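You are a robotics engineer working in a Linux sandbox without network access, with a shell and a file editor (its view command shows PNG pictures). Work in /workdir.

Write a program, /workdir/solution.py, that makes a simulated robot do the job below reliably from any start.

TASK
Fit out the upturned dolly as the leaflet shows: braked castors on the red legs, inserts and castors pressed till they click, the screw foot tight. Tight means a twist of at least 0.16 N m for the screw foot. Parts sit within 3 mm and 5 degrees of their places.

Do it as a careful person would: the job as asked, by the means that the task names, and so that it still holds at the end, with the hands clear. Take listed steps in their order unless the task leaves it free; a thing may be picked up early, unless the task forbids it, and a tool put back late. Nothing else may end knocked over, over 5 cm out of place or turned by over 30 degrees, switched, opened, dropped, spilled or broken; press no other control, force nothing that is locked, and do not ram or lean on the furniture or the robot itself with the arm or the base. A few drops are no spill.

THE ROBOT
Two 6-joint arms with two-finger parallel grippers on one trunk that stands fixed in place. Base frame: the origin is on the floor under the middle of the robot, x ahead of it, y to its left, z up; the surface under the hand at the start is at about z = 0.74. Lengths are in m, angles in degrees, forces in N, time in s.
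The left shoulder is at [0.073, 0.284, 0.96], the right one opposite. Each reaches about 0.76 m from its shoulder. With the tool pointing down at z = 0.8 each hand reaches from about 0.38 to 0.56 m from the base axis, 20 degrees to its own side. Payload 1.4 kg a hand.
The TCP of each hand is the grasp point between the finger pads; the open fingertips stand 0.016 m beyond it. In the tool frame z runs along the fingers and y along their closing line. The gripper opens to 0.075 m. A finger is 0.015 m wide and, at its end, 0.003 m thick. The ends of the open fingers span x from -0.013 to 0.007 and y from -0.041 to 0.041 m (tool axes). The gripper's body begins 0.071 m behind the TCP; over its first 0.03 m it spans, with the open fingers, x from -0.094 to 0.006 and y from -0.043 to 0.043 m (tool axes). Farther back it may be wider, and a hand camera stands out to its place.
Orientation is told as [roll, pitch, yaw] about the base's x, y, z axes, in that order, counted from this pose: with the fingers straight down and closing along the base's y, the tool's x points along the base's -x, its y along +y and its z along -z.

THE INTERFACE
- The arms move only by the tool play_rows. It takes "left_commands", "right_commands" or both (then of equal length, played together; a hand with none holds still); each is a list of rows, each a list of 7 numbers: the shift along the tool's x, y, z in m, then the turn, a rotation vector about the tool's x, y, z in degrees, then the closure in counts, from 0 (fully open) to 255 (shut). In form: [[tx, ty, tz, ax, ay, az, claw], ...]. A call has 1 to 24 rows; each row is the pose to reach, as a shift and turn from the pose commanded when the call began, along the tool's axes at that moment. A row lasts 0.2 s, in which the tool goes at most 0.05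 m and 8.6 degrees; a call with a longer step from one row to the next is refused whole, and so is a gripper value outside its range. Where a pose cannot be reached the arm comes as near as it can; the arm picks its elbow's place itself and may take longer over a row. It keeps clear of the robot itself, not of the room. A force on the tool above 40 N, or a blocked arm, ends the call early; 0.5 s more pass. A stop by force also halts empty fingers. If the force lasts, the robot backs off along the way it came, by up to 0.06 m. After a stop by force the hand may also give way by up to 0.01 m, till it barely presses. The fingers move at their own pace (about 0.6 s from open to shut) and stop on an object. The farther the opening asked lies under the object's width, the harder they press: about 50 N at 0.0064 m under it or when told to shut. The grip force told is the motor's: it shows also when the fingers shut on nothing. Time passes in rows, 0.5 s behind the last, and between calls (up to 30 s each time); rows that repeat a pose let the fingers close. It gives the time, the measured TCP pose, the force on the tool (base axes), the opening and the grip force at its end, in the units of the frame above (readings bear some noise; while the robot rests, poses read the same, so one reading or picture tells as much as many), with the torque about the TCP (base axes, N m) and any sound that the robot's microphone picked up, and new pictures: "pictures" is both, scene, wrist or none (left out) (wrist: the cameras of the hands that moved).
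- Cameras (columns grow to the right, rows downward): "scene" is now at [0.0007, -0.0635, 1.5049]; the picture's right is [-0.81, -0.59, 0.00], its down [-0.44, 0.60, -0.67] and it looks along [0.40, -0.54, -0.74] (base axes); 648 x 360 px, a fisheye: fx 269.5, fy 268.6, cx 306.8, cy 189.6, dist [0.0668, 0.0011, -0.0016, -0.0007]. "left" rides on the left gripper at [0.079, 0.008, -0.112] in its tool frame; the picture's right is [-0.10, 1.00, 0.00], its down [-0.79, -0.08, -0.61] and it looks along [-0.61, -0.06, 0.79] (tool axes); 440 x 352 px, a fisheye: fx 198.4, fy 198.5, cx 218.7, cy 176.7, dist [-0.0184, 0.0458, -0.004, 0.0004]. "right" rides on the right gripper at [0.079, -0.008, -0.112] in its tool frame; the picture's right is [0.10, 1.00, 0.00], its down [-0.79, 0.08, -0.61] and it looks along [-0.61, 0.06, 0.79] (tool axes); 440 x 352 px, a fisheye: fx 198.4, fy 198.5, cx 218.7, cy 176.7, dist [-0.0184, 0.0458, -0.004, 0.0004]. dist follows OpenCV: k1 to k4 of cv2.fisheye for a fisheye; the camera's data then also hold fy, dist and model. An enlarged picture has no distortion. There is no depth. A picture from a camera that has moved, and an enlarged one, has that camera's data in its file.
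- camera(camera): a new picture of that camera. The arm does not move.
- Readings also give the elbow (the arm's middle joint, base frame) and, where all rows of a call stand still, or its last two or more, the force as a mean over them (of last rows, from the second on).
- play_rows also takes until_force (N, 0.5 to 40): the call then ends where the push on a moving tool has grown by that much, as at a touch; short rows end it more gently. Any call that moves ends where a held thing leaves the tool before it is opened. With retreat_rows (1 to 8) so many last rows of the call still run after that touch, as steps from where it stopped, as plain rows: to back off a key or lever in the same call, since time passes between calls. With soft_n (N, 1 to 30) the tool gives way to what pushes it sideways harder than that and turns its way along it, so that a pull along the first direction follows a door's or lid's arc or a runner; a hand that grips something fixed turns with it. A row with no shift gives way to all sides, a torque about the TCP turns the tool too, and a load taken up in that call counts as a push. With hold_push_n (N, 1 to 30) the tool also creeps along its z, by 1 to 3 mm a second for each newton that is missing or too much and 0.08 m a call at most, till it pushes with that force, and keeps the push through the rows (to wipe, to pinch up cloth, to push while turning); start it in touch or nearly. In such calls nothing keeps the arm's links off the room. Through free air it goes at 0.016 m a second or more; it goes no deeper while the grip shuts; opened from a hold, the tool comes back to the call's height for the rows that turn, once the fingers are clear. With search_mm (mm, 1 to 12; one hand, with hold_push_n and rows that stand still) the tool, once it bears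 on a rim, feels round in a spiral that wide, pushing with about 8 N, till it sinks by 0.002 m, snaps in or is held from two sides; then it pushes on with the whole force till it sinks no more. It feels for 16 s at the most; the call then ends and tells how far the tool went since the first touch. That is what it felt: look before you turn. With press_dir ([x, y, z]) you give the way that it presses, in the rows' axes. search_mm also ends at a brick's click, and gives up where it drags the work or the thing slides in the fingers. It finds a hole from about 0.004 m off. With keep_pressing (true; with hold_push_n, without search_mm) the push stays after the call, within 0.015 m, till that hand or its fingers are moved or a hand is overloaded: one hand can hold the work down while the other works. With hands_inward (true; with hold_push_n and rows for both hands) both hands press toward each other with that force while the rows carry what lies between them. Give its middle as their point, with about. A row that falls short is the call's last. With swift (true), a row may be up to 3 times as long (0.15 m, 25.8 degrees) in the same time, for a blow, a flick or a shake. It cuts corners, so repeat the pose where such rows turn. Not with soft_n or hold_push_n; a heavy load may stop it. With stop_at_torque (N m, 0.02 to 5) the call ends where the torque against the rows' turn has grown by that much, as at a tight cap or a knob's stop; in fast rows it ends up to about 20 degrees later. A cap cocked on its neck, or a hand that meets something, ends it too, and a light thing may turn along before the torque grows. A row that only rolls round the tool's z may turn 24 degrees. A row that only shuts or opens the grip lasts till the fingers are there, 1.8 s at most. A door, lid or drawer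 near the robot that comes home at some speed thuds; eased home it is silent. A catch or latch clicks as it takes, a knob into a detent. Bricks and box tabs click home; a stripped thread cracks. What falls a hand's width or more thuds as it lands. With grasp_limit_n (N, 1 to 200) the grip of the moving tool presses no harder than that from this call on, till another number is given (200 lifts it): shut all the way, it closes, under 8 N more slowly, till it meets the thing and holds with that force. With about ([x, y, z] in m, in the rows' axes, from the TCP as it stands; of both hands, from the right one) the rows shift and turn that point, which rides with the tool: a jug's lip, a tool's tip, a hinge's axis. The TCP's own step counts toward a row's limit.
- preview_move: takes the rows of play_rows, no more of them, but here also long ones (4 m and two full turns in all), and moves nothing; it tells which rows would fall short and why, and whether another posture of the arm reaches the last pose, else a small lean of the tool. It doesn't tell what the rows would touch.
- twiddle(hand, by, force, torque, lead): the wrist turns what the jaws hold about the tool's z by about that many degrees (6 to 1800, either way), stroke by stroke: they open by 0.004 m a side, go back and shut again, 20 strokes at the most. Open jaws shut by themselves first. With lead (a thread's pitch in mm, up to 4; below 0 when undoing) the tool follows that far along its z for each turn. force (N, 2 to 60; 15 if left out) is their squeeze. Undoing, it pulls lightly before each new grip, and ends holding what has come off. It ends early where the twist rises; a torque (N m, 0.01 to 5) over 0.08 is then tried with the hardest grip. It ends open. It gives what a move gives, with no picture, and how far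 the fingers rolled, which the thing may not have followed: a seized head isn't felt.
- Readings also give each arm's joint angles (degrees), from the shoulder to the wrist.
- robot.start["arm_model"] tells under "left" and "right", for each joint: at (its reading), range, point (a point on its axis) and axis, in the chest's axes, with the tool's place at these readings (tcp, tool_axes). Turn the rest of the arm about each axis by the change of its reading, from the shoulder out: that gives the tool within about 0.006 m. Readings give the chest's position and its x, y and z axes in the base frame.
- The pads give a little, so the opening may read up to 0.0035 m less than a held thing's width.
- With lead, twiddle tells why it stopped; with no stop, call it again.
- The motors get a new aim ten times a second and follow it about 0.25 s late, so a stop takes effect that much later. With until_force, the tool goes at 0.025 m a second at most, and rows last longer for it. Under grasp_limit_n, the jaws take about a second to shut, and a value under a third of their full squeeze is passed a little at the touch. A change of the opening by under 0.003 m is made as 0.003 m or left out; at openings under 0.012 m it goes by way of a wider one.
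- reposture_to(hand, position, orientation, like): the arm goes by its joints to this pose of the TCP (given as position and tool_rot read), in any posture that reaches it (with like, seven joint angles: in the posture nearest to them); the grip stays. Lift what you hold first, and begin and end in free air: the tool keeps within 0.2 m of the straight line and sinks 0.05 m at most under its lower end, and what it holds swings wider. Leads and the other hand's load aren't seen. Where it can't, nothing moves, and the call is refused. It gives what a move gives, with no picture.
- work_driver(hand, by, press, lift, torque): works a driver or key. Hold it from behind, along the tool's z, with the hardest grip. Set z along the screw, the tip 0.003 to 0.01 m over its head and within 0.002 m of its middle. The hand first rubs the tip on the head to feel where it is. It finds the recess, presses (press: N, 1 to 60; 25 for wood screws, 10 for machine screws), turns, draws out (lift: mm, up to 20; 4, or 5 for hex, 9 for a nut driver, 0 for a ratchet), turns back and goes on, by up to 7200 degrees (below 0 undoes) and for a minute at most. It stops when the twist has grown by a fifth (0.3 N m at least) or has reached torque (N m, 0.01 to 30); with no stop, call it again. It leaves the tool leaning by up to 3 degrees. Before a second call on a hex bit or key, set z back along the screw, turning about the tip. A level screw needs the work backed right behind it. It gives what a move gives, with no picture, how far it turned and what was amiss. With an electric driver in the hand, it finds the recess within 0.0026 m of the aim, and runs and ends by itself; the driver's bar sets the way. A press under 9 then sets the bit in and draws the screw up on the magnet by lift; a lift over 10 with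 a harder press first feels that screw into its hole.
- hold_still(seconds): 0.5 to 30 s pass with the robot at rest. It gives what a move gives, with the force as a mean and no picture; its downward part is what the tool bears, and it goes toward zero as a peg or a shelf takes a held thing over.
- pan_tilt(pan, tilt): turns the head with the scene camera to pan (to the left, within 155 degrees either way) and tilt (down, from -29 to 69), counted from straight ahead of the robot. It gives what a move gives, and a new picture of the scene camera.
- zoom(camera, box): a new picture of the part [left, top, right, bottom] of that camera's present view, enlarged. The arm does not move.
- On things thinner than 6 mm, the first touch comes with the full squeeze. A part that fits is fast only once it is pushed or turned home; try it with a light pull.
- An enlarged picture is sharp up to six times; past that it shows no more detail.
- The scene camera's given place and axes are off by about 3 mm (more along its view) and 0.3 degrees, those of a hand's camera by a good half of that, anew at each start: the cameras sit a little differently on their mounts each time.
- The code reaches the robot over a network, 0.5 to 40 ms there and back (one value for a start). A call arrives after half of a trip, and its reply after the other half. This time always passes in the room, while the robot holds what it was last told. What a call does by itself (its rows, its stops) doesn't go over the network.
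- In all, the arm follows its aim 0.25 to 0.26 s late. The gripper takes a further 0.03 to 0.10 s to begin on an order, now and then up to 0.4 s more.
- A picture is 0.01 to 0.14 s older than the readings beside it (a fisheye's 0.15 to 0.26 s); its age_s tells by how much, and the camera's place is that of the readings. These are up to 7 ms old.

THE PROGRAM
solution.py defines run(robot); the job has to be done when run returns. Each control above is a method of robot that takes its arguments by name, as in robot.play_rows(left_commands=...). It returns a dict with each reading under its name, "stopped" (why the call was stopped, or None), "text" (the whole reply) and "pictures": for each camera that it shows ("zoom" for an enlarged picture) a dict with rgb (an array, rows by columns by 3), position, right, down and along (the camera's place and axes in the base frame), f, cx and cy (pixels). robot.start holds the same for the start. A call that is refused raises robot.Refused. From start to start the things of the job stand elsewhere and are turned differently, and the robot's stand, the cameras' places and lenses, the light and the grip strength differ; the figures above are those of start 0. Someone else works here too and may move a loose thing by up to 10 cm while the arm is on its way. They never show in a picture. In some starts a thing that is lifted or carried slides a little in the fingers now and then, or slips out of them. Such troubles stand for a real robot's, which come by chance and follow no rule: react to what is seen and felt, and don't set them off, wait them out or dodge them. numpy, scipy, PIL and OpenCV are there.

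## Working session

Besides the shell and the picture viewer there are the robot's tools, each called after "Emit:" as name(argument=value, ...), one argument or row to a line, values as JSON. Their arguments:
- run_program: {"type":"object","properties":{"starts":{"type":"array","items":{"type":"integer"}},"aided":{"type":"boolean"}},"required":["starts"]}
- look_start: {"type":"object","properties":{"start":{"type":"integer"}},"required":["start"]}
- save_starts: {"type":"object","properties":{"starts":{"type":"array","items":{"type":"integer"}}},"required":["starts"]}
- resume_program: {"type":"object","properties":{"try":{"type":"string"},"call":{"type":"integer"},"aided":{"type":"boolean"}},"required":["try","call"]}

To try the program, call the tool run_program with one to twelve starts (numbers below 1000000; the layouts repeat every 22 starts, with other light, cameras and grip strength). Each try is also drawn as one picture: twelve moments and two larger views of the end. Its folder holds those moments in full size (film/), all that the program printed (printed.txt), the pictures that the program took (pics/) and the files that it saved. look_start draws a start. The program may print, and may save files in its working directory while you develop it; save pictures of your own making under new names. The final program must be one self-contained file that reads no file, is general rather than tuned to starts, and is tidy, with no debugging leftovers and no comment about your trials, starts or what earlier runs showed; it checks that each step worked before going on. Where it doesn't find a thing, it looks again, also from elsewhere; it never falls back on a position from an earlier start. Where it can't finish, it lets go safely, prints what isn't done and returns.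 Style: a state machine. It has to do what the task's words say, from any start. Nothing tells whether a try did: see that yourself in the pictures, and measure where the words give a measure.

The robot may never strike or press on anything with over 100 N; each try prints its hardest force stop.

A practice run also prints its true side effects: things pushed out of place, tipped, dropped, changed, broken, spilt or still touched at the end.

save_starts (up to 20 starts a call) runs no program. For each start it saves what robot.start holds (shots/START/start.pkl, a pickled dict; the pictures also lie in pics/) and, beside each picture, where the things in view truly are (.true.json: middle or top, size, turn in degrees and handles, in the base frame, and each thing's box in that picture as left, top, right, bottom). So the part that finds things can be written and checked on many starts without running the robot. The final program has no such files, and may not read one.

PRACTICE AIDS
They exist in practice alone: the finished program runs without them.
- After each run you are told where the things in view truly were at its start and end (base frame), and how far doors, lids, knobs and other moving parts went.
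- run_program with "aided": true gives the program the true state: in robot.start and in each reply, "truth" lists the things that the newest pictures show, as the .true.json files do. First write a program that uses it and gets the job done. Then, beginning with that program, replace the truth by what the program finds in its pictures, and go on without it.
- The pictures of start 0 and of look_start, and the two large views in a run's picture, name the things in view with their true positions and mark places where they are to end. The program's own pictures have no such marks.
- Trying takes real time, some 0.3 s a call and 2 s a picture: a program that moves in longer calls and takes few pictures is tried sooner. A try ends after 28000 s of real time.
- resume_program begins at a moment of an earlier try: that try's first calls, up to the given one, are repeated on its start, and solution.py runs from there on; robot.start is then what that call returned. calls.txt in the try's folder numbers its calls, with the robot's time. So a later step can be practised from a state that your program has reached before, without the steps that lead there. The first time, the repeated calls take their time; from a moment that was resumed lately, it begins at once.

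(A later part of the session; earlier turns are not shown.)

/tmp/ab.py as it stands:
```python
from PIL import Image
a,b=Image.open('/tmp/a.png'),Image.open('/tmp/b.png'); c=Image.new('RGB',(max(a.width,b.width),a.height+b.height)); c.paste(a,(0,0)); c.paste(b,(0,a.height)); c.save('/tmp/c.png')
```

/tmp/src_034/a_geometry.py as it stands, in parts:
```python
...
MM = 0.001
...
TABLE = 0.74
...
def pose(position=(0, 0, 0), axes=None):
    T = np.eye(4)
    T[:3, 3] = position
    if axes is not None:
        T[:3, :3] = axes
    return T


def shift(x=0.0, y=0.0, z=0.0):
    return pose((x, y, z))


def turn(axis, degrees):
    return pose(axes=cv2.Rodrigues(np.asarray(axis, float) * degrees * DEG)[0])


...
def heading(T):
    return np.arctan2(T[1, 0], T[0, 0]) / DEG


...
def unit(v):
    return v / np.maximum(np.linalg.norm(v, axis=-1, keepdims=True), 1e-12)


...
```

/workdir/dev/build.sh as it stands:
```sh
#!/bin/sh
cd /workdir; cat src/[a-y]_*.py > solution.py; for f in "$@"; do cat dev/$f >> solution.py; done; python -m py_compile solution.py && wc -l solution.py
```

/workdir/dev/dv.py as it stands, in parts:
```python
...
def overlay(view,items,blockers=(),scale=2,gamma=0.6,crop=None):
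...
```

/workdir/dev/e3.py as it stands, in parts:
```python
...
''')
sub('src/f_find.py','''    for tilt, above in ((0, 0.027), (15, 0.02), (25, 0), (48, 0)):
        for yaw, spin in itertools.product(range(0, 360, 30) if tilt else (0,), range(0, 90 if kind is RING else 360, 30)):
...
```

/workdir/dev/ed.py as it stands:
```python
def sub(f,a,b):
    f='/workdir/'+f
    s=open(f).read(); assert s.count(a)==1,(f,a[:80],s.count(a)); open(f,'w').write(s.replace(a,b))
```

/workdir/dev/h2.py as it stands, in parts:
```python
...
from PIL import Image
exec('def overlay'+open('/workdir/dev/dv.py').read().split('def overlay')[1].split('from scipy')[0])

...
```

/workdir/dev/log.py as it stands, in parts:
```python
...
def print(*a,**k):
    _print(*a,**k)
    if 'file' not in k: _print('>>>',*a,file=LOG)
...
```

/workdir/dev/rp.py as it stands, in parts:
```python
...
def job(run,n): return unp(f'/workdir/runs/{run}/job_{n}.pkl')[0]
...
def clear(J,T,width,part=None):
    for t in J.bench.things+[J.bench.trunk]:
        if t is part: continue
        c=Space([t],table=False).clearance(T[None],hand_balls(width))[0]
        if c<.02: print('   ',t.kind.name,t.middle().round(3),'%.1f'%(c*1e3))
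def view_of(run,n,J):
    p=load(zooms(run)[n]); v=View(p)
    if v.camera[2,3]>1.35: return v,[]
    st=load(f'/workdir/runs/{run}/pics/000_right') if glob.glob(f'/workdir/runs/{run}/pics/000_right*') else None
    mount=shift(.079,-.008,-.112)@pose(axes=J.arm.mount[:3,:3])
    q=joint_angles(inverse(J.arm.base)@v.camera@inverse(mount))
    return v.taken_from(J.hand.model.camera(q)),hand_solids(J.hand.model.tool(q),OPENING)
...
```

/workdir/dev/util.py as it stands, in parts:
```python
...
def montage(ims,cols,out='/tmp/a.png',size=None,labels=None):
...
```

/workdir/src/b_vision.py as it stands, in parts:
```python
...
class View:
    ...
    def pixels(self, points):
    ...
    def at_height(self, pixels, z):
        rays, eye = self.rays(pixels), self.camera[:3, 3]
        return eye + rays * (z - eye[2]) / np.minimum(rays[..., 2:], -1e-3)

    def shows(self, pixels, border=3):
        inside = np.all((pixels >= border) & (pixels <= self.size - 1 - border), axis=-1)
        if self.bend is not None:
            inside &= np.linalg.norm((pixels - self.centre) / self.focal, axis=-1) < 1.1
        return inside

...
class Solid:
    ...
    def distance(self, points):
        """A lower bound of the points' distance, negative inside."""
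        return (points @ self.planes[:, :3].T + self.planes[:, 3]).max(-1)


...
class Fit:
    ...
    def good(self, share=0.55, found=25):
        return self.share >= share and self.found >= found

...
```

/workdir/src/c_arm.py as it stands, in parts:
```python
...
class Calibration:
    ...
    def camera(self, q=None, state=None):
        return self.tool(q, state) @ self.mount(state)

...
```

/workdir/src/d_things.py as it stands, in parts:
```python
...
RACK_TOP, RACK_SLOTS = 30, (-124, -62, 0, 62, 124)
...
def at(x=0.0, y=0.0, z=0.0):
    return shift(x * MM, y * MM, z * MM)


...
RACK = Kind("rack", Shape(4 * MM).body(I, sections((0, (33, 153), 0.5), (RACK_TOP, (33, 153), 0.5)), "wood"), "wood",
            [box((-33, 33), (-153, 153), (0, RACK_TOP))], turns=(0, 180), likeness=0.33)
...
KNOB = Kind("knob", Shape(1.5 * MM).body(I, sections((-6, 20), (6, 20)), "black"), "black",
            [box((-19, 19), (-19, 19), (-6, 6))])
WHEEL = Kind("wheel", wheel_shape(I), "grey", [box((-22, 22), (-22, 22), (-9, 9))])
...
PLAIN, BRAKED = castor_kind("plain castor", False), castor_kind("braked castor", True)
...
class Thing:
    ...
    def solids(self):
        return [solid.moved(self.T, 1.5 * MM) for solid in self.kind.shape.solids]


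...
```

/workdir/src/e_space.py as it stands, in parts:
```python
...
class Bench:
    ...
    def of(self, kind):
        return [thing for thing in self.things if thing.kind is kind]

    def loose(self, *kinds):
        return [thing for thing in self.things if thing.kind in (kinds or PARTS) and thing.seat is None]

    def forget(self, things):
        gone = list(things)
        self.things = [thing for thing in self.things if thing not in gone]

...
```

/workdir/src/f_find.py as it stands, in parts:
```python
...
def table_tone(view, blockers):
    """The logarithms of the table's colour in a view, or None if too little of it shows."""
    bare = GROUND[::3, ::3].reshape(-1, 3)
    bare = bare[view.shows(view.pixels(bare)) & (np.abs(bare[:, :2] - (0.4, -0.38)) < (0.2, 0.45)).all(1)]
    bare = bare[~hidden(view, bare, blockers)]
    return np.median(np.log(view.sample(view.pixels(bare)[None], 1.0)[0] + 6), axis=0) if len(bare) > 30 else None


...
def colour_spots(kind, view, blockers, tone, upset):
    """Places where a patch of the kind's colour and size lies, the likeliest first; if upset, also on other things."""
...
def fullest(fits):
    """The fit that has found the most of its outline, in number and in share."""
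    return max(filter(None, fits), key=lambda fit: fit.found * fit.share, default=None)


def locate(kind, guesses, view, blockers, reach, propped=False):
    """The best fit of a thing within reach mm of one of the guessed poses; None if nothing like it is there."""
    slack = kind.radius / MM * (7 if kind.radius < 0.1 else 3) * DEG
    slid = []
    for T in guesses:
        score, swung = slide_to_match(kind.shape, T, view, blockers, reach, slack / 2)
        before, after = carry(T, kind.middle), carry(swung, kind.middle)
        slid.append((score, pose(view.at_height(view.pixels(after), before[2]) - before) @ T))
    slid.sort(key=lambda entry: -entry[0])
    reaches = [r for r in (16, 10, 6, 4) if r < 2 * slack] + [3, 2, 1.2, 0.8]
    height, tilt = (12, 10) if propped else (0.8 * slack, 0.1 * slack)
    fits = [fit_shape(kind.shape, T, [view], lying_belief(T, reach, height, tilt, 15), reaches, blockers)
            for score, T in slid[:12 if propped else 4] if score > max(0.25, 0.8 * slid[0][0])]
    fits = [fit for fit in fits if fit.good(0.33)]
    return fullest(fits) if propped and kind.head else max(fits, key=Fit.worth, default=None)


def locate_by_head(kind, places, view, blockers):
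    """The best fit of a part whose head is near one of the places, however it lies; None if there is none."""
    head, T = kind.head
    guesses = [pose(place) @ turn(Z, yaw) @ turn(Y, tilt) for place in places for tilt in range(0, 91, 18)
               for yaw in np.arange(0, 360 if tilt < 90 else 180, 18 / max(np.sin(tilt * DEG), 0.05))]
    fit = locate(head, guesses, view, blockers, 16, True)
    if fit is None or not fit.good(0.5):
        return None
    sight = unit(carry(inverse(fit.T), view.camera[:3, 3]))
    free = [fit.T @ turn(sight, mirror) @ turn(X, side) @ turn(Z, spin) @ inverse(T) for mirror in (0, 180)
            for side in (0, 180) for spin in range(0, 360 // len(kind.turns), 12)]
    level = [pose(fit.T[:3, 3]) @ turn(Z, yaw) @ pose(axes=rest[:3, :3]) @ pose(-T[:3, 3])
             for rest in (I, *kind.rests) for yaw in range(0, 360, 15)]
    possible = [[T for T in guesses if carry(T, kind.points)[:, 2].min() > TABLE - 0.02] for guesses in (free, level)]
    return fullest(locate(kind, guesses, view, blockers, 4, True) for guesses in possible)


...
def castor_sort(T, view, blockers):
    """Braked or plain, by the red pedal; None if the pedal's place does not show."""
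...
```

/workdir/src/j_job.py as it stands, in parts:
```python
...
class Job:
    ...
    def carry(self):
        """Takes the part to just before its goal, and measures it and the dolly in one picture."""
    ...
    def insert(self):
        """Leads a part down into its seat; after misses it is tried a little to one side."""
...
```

View /tmp/c.png

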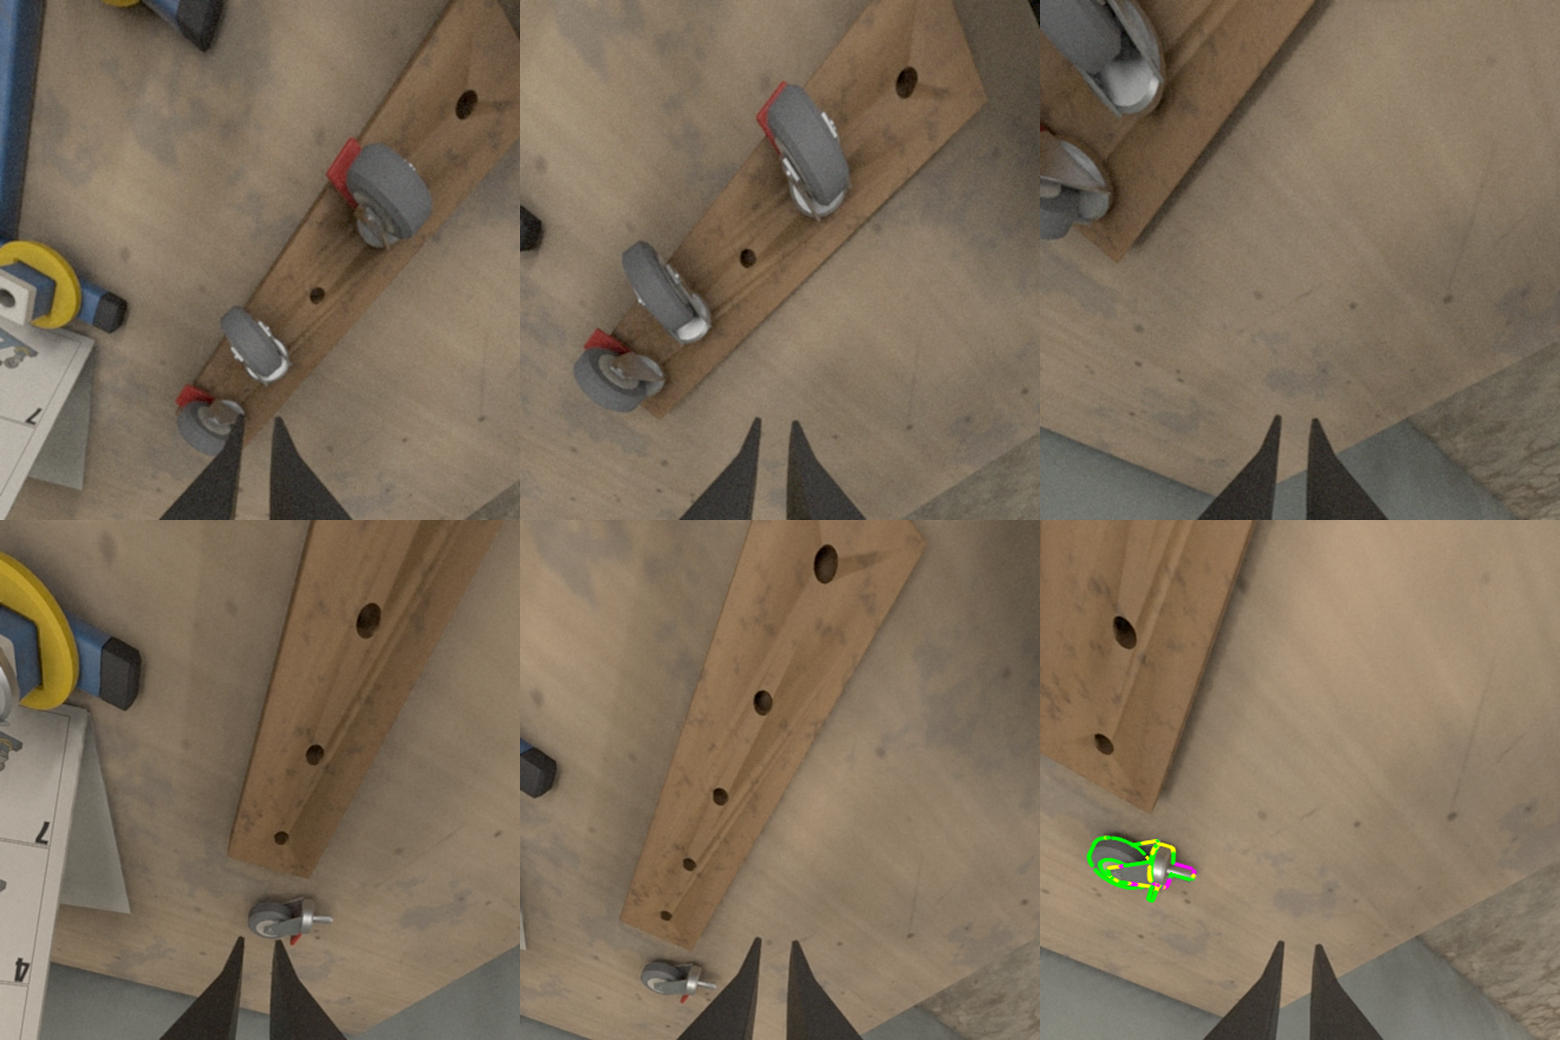

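```bash
cd /workdir; cat > dev/f6.py <<'EOF'
from rp import *
import rp,dv,solution
run,jn,ns,kind=(('040_start22',630,(108,109),PLAIN),('040_start24',676,(116,117),BRAKED))[int(sys.argv[1])]
ims=[]
G=locate_by_head.__globals__; _l=G['locate']; rec=[]
def loc(k,*a): f=_l(k,*a); rec.append((k,f)); return f
G['locate']=loc
for n in ns:
    J=job(run,jn); J.bench.forget(J.bench.loose(kind)); v,hs=view_of(run,n,J); bl=hs+J.bench.solids(); t=time.time(); tone=table_tone(v,bl)
    sp=colour_spots(kind,v,bl,tone,True)[:6]
    target=np.array([(.44,-.14,.83),(.59,-.06,.76)][int(sys.argv[1])])
    k=np.argmin(np.linalg.norm(v.pixels(sp)-v.pixels(target),axis=1)); p=sp[k]; rec.clear()
    f=locate_by_head(kind,[v.at_height(v.pixels(p),TABLE+h) for h in (.015,.04,.07,.1)],v,bl)
    print(n,'spot',k,[(a.name[:5],b and (b.found,round(b.share,2),b.T[:3,3].round(3),b.T[2,:3].round(2))) for a,b in rec])
    c=np.int32(v.pixels(p))
    for a,b in (rec+[(kind,None)]*2)[:3]:
        im=overlay(v,[(a.shape,b.T)] if b else [],bl,scale=2,gamma=.7); cc=np.clip(2*c,200,np.array(im.shape[1::-1])-200); cv2.circle(im,tuple(2*c),4,(0,0,255),-1)
        ims.append(im[cc[1]-200:cc[1]+200,cc[0]-200:cc[0]+200])
montage(ims,6,size=320,out=sys.argv[2])
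EOF
cd dev; (python f6.py 0 /tmp/a.png > /tmp/o1.txt 2>&1 &  python f6.py 1 /tmp/b.png > /tmp/o2.txt 2>&1; wait); cat /tmp/o1.txt /tmp/o2.txt | cut -c1-350; python /tmp/ab.py
```

```text
108 spot 0 [('wheel', (89, 0.58, array([ 0.399, -0.153,  0.837]), array([-0.94,  0.01,  0.33]))), ('plain', (148, 0.52, array([ 0.412, -0.134,  0.791]), array([-0.19,  0.15,  0.97]))), ('plain', (137, 0.54, array([ 0.41 , -0.141,  0.794]), array([-0.03,  0.18,  0.98])))]
109 spot 2 [('wheel', (28, 0.72, array([ 0.494, -0.131,  0.782]), array([-1.  , -0.  , -0.01]))), ('plain', (56, 0.61, array([ 0.461, -0.134,  0.805]), array([-0.88,  0.33, -0.33]))), ('plain', (61, 0.6, array([ 0.456, -0.147,  0.783]), array([-0.06,  1.  ,  0.03])))]
116 spot 3 [('wheel', (114, 0.63, array([ 0.566, -0.099,  0.794]), array([-0.23, -0.02,  0.97]))), ('brake', (181, 0.48, array([ 0.541, -0.07 ,  0.796]), array([-0.2 ,  0.97, -0.17]))), ('brake', (175, 0.46, array([ 0.54 , -0.071,  0.798]), array([-0.2 ,  0.96, -0.17])))]
117 spot 1 [('wheel', (75, 0.8, array([ 0.512, -0.073,  0.848]), array([-0.93,  0.02,  0.37]))), ('brake', (102, 0.72, array([ 0.547, -0.083,  0.872]), array([ 0.6 ,  0.37, -0.71]))), ('brake', (57, 0.56, array([ 0.556, -0.09 ,  0.866]), array([ 0.3 ,  0.63, -0.71])))]
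```

View /tmp/c.png

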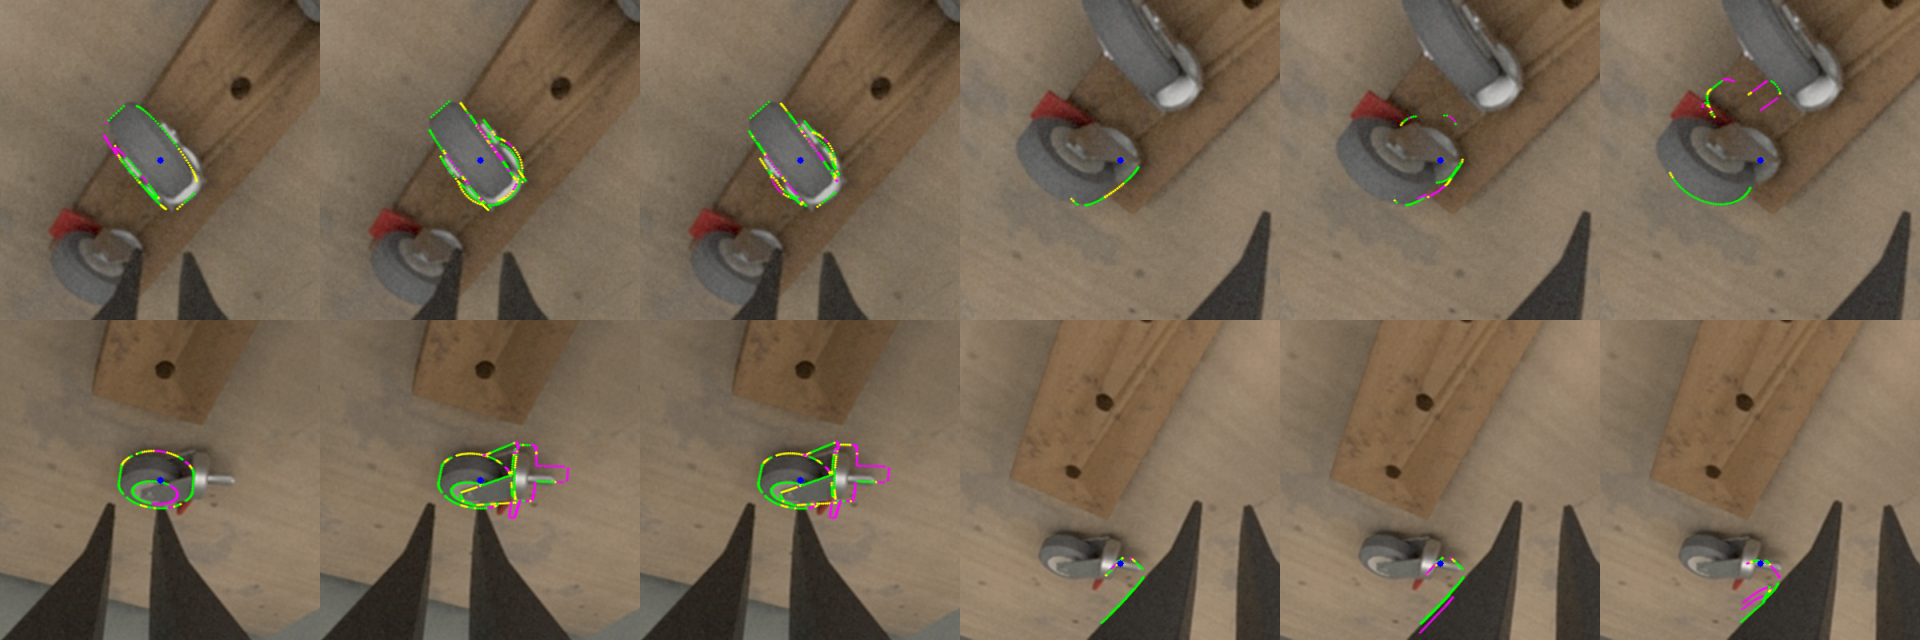

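```bash
cd /workdir; cat > /tmp/e7.py <<'EOF'
import sys; sys.path.insert(0,'/workdir/dev')
from ed import sub
F='src/f_find.py'
sub(F,'''    return fullest(locate(kind, guesses, view, blockers, 4, True) for guesses in possible)
''','''    fit, last = fullest(locate(kind, guesses, view, blockers, 4, True) for guesses in possible), None
    while fit is not last and fit.good(0.4, 70):
        middle, last = carry(fit.T, kind.middle), fit
        deeper = [pose(unit(middle - view.camera[:3, 3]) * k * MM) @ fit.T for k in (-25, -12, 12, 25, 40)]
        turned = [pose(middle) @ turn(axis, k) @ pose(-middle) @ fit.T for axis in (X, Y, Z) for k in (-15, 15)]
        fit = fullest([fit] + [locate(kind, guesses, view, blockers, 6, True) for guesses in (deeper, turned)])
    return fit
''')
sub(F,'''    return fullest(fits) if propped and kind.head else''','''    return fullest(fits) if propped and (kind.head or kind in (WHEEL, KNOB)) else''')
EOF
python /tmp/e7.py; dev/build.sh; cd dev; sed -i 's/for a,b in (rec+\[(kind,None)\]\*2)\[:3\]:/for a,b in (rec+[(kind,None)]*2)[:2]+[(kind,f)]:/; s/for a,b in rec\])/for a,b in rec[:3]+[(kind,f)]],len(rec),"%.0fs"%(time.time()-t))/; s/(.44,-.14,.83)/(.40,-.15,.83)/' f6.py; (python f6.py 0 /tmp/a.png > /tmp/o1.txt 2>&1 &  python f6.py 1 /tmp/b.png > /tmp/o2.txt 2>&1; wait); cat /tmp/o1.txt /tmp/o2.txt | sed 's/array//g' | cut -c1-400; python /tmp/ab.py
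```

```text
2369 solution.py
108 spot 0 [('wheel', (89, 0.58, ([ 0.399, -0.153,  0.837]), ([-0.94,  0.01,  0.33]))), ('plain', (148, 0.52, ([ 0.412, -0.134,  0.791]), ([-0.19,  0.15,  0.97]))), ('plain', (137, 0.54, ([ 0.41 , -0.141,  0.794]), ([-0.03,  0.18,  0.98]))), ('plain', (148, 0.52, ([ 0.412, -0.134,  0.791]), ([-0.19,  0.15,  0.97])))] 5 16s
109 spot 0 [('wheel', (93, 0.61, ([ 0.387, -0.141,  0.858]), ([-0.98, -0.01,  0.19]))), ('plain', (156, 0.53, ([ 0.406, -0.129,  0.806]), ([ 0.68, -0.21,  0.7 ]))), ('plain', (158, 0.47, ([ 0.407, -0.131,  0.803]), ([-0.08,  0.22,  0.97]))), ('plain', (189, 0.57, ([ 0.418, -0.127,  0.781]), ([ 0.83, -0.18,  0.53])))] 11 25s
116 spot 3 [('wheel', (114, 0.63, ([ 0.566, -0.099,  0.794]), ([-0.23, -0.02,  0.97]))), ('brake', (181, 0.48, ([ 0.541, -0.07 ,  0.796]), ([-0.2 ,  0.97, -0.17]))), ('brake', (175, 0.46, ([ 0.54 , -0.071,  0.798]), ([-0.2 ,  0.96, -0.17]))), ('brake', (285, 0.73, ([ 0.577, -0.052,  0.761]), ([-0.15,  0.99, -0.07])))] 11 26s
117 spot 1 [('wheel', (75, 0.8, ([ 0.512, -0.073,  0.848]), ([-0.93,  0.02,  0.37]))), ('brake', (102, 0.72, ([ 0.547, -0.083,  0.872]), ([ 0.6 ,  0.37, -0.71]))), ('brake', (57, 0.56, ([ 0.556, -0.09 ,  0.866]), ([ 0.3 ,  0.63, -0.71]))), ('brake', (102, 0.72, ([ 0.547, -0.083,  0.872]), ([ 0.6 ,  0.37, -0.71])))] 5 16s
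```

View /tmp/c.png

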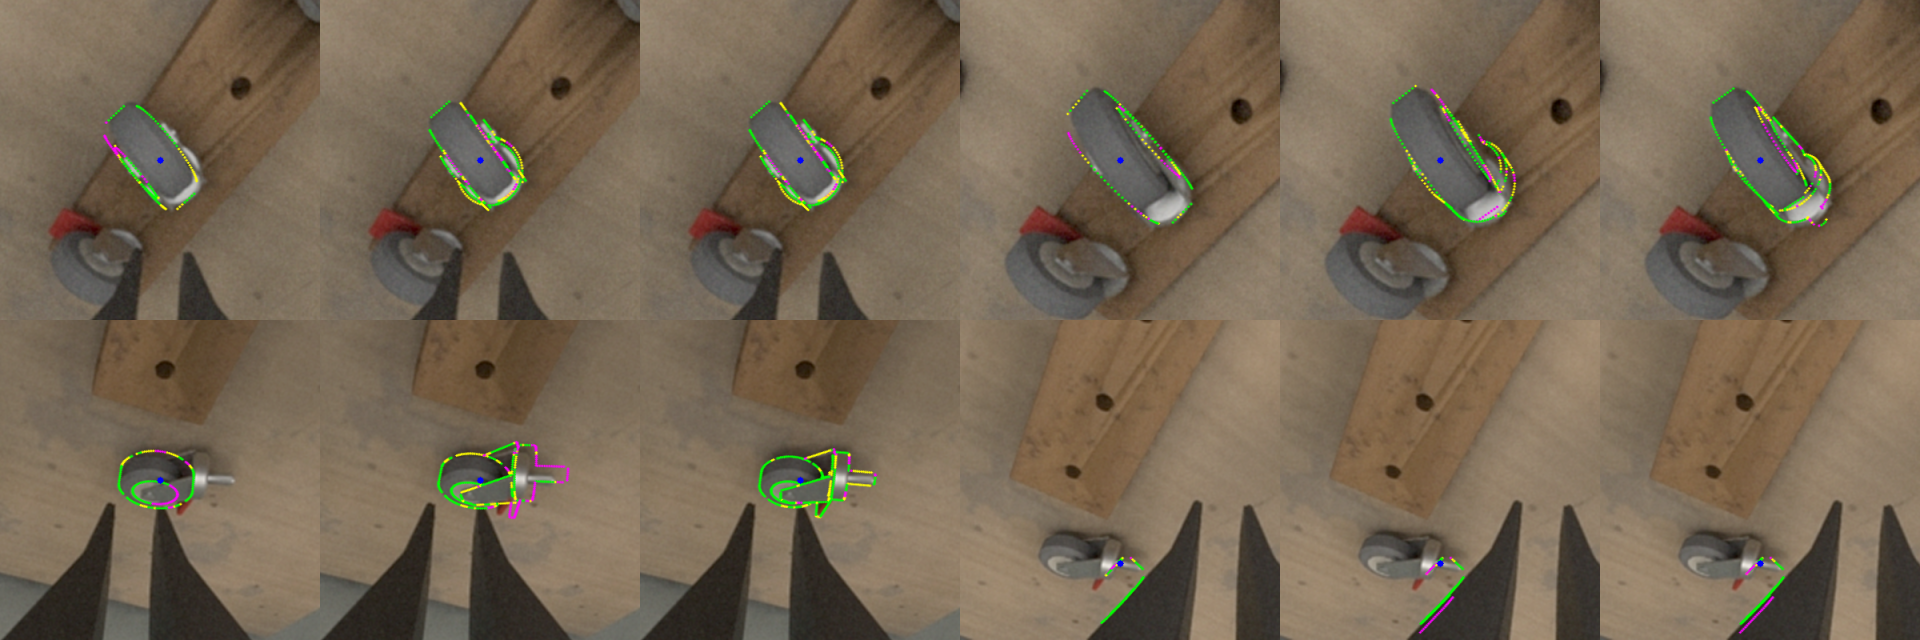

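```bash
cd /workdir/dev; grep -A60 ">>> grasp" ../runs/040_start22/log.txt | grep -v SEARCH | head -24 | cut -c1-120; cat > /tmp/t.py <<'EOF'
import sys; sys.path.insert(0,'/workdir/dev')
from rp import *
run='040_start22'; J=job(run,630); p=J.bench.loose(PLAIN)[0]; print(p.T[:3,3],heading(p.T)); ims=[];labs=[]
for n in range(106,150):
    try: v,hs=view_of(run,n,J)
    except Exception: break
    c=v.pixels(p.middle())
    if v.shows(c,30):
        im=overlay(v,[],[],scale=1,gamma=.7); r=int(v.focal[0]*.06/np.linalg.norm(p.middle()-v.camera[:3,3])); c=np.int32(c)
        ims.append(np.pad(im,((r,r),(r,r),(0,0)))[c[1]:c[1]+2*r,c[0]:c[0]+2*r]); labs.append(str(n))
montage(ims[:12],6,size=300,labels=labs,out='/tmp/a.png')
EOF
python /tmp/t.py
```

```text
[ 0.4168 -0.126   0.7701] -97.61726803658004
```

View /tmp/a.png

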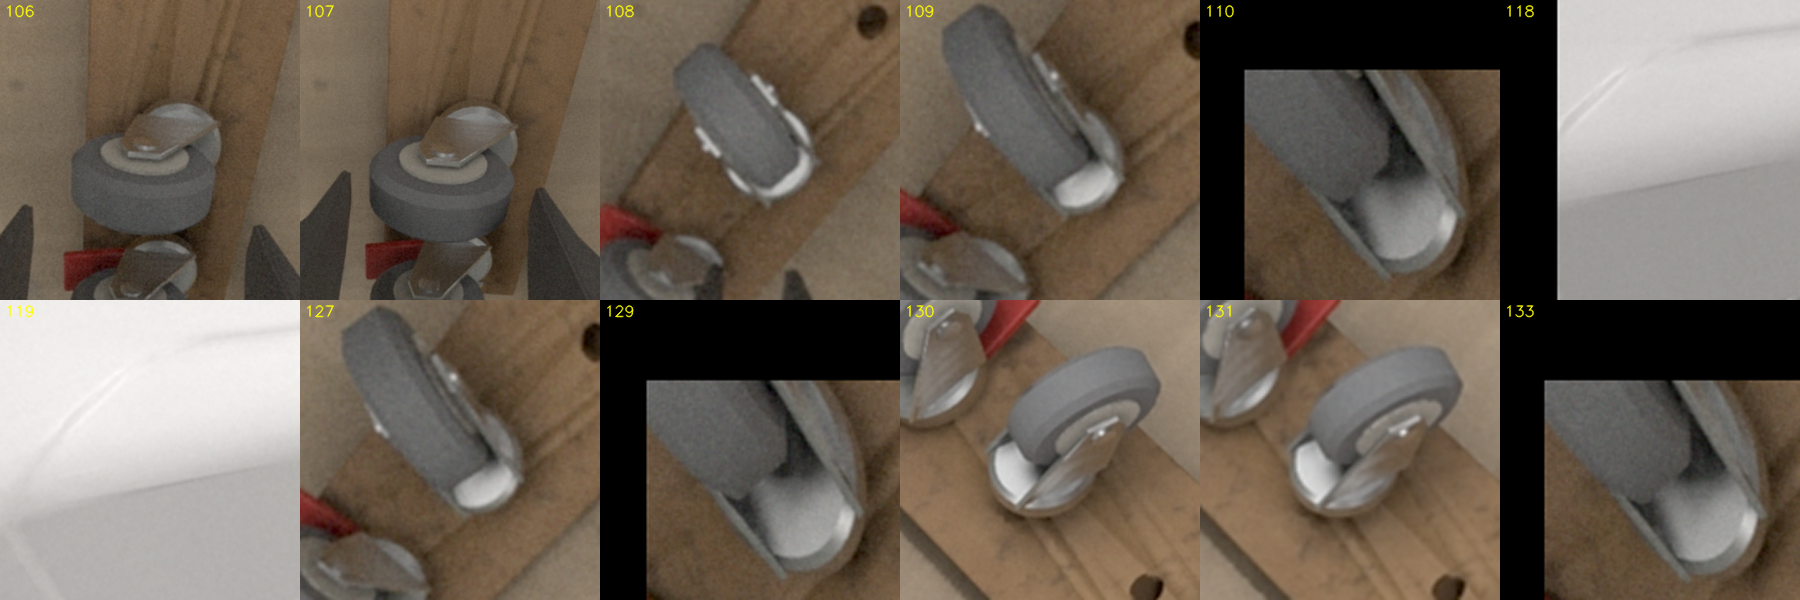

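```bash
cd /workdir/dev; cat > /tmp/t.py <<'EOF'
import sys; sys.path.insert(0,'/workdir/dev')
from rp import *
run='040_start22'; J=job(run,630); p=J.bench.loose(PLAIN)[0]; J.bench.forget([p]); rack=J.bench.of(RACK)[0]
print([(rack.T@at(0,y,30))[:3,3].round(3) for y in RACK_SLOTS]); ims=[]
slot=min((rack.T@at(0,y,30) for y in RACK_SLOTS),key=lambda s:np.linalg.norm(s[:3,3]-p.T[:3,3]))
for n in (108,109,130):
    v,hs=view_of(run,n,J); bl=hs+J.bench.solids(rack)
    print(n,[solid.distance(carry(slot, Z * 0.02)) < 0.01 for solid in bl].count(True))
    for dz,pr in((0,False),(0,True),(.012,True)):
        f=locate(PLAIN,[shift(z=dz)@slot@turn(Z,y) for y in range(0,360,15)],v,bl,8,pr)
        print('  ',dz,pr,f and (f.found,round(f.share,2),f.T[:3,3].round(3),f.T[2,:3].round(2),round(heading(f.T))), f and castor_sort(f.T,v,bl) and castor_sort(f.T,v,bl).name)
        if dz==0 and f:
            im=overlay(v,[(PLAIN.shape,f.T)],bl,scale=2,gamma=.7); c=np.int32(2*v.pixels(p.middle())); r=int(2*v.focal[0]*.06/np.linalg.norm(p.middle()-v.camera[:3,3]))
            ims.append(np.pad(im,((r,r),(r,r),(0,0)))[c[1]:c[1]+2*r,c[0]:c[0]+2*r])
montage(ims,6,size=320,out='/tmp/a.png')
EOF
python /tmp/t.py;  grep -n -A12 "call=63[0-9]" ../runs/040_start22/log.txt | tail -16 | cut -c1-150
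```

```text
[array([ 0.484, -0.13 ,  0.77 ]), array([ 0.423, -0.122,  0.77 ]), array([ 0.361, -0.114,  0.77 ]), array([ 0.3  , -0.106,  0.77 ]), array([ 0.238, -0.098,  0.77 ])]
108 0
   0 False (92, 0.38, array([ 0.419, -0.127,  0.768]), array([-0.  ,  0.01,  1.  ]), -135) plain castor
   0 True (142, 0.51, array([ 0.413, -0.133,  0.789]), array([-0.2 ,  0.15,  0.97]), -112) plain castor
   0.012 True (76, 0.34, array([ 0.411, -0.137,  0.788]), array([0.06, 0.16, 0.99]), -123) plain castor
109 0
   0 False None None
   0 True (143, 0.48, array([ 0.409, -0.132,  0.798]), array([0.01, 0.24, 0.97]), -111) plain castor
   0.012 True (85, 0.36, array([ 0.41 , -0.131,  0.789]), array([ 0.13, -0.07,  0.99]), -135) plain castor
130 0
   0 False None None
   0 True (84, 0.37, array([ 0.422, -0.133,  0.775]), array([0.03, 0.09, 1.  ]), -162) plain castor
   0.012 True (107, 0.42, array([ 0.421, -0.135,  0.783]), array([0.11, 0.34, 0.93]), -100) plain castor
470:CARRY t=1344 call=637 
471-   ! 638 play_rows ['stopped in row 5 (right hand): the held thing left the tool; the commanded pose is now the measured one']
472->>> carry: the arm was stopped (stopped in row 5 (right hand): the held thing left the tool; the commanded pose is now the measured one)
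473:RECOVER t=1347 call=639 
474-SEARCH t=1351 call=642 
475-   parts #108 missing [0, 1, 0, 0, 0, 0]
476-SEARCH t=1353 call=644 
477-   parts #109 missing [0, 1, 0, 0, 0, 0]
478-SEARCH t=1360 call=646 
479-   parts #110 missing [0, 1, 0, 0, 0, 0]
480-SEARCH t=1371 call=648 
481-   parts #111 missing [0, 1, 0, 0, 0, 0]
482-SEARCH t=1376 call=650 
483-   parts #112 missing [0, 1, 0, 0, 0, 0]
484-SEARCH t=1387 call=653 
485-   parts #113 missing [0, 1, 0, 0, 0, 0]
```

View /tmp/a.png

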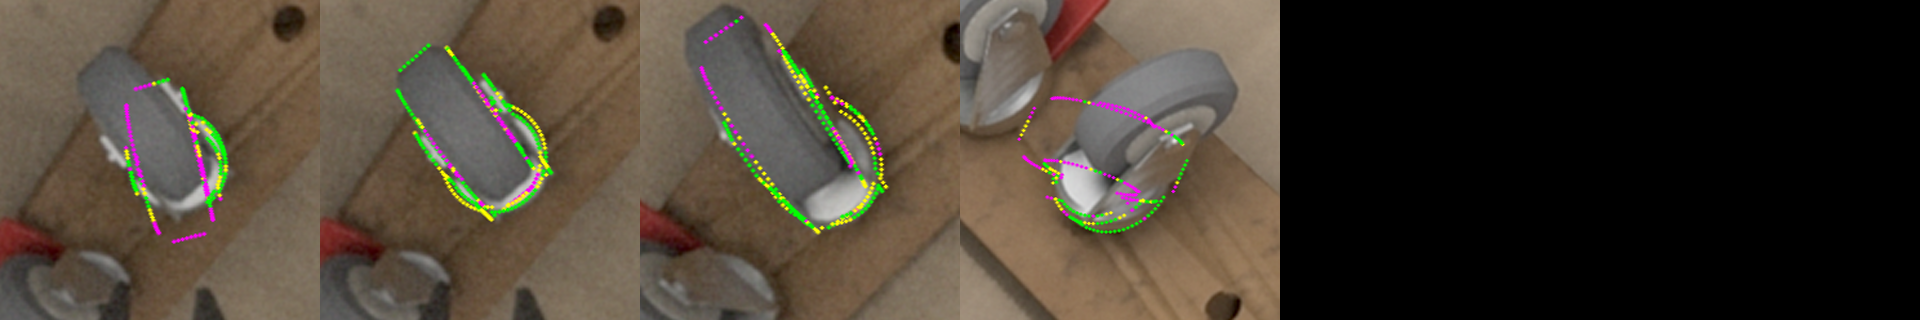

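```bash
cd /workdir/dev; cat > /tmp/t.py <<'EOF'
import sys; sys.path.insert(0,'/workdir/dev')
from rp import *
run='040_start22'; J=job(run,630); p=J.bench.loose(PLAIN)[0]; J.bench.forget([p]); ims=[]
v,hs=view_of(run,130,J); bl=J.bench.solids()
f=locate_by_head(PLAIN,[v.at_height(v.pixels(np.array([.41,-.145,.83])),TABLE+h) for h in (.015,.04,.07,.1)],v,bl)
print(f.found,round(f.share,2),f.T[:3,3].round(3),f.T[2,:3].round(2),round(heading(f.T)))
for n in (130,108,109):
    v,hs=view_of(run,n,J); bl=hs+J.bench.solids()
    g=locate(PLAIN,[f.T],v,bl,10,True) or f
    print(n,g.found,round(g.share,2),g.T[:3,3].round(3),g.T[2,:3].round(2),round(heading(g.T)))
    im=overlay(v,[(PLAIN.shape,g.T)],bl,scale=2,gamma=.7); c=np.int32(2*v.pixels(p.middle()+Z*.015)); r=int(2*v.focal[0]*.05/np.linalg.norm(p.middle()-v.camera[:3,3]))
    ims.append(np.pad(im,((r,r),(r,r),(0,0)))[c[1]:c[1]+2*r,c[0]:c[0]+2*r])
montage(ims,3,size=450,out='/tmp/a.png')
EOF
python /tmp/t.py
```

```text
241 0.82 [ 0.424 -0.131  0.773] [-0.3   0.17  0.94] -108
130 229 0.79 [ 0.424 -0.132  0.773] [-0.27  0.18  0.95] -108
108 149 0.52 [ 0.413 -0.133  0.788] [-0.21  0.15  0.97] -111
109 170 0.51 [ 0.412 -0.13   0.795] [-0.15  0.28  0.95] -105
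```

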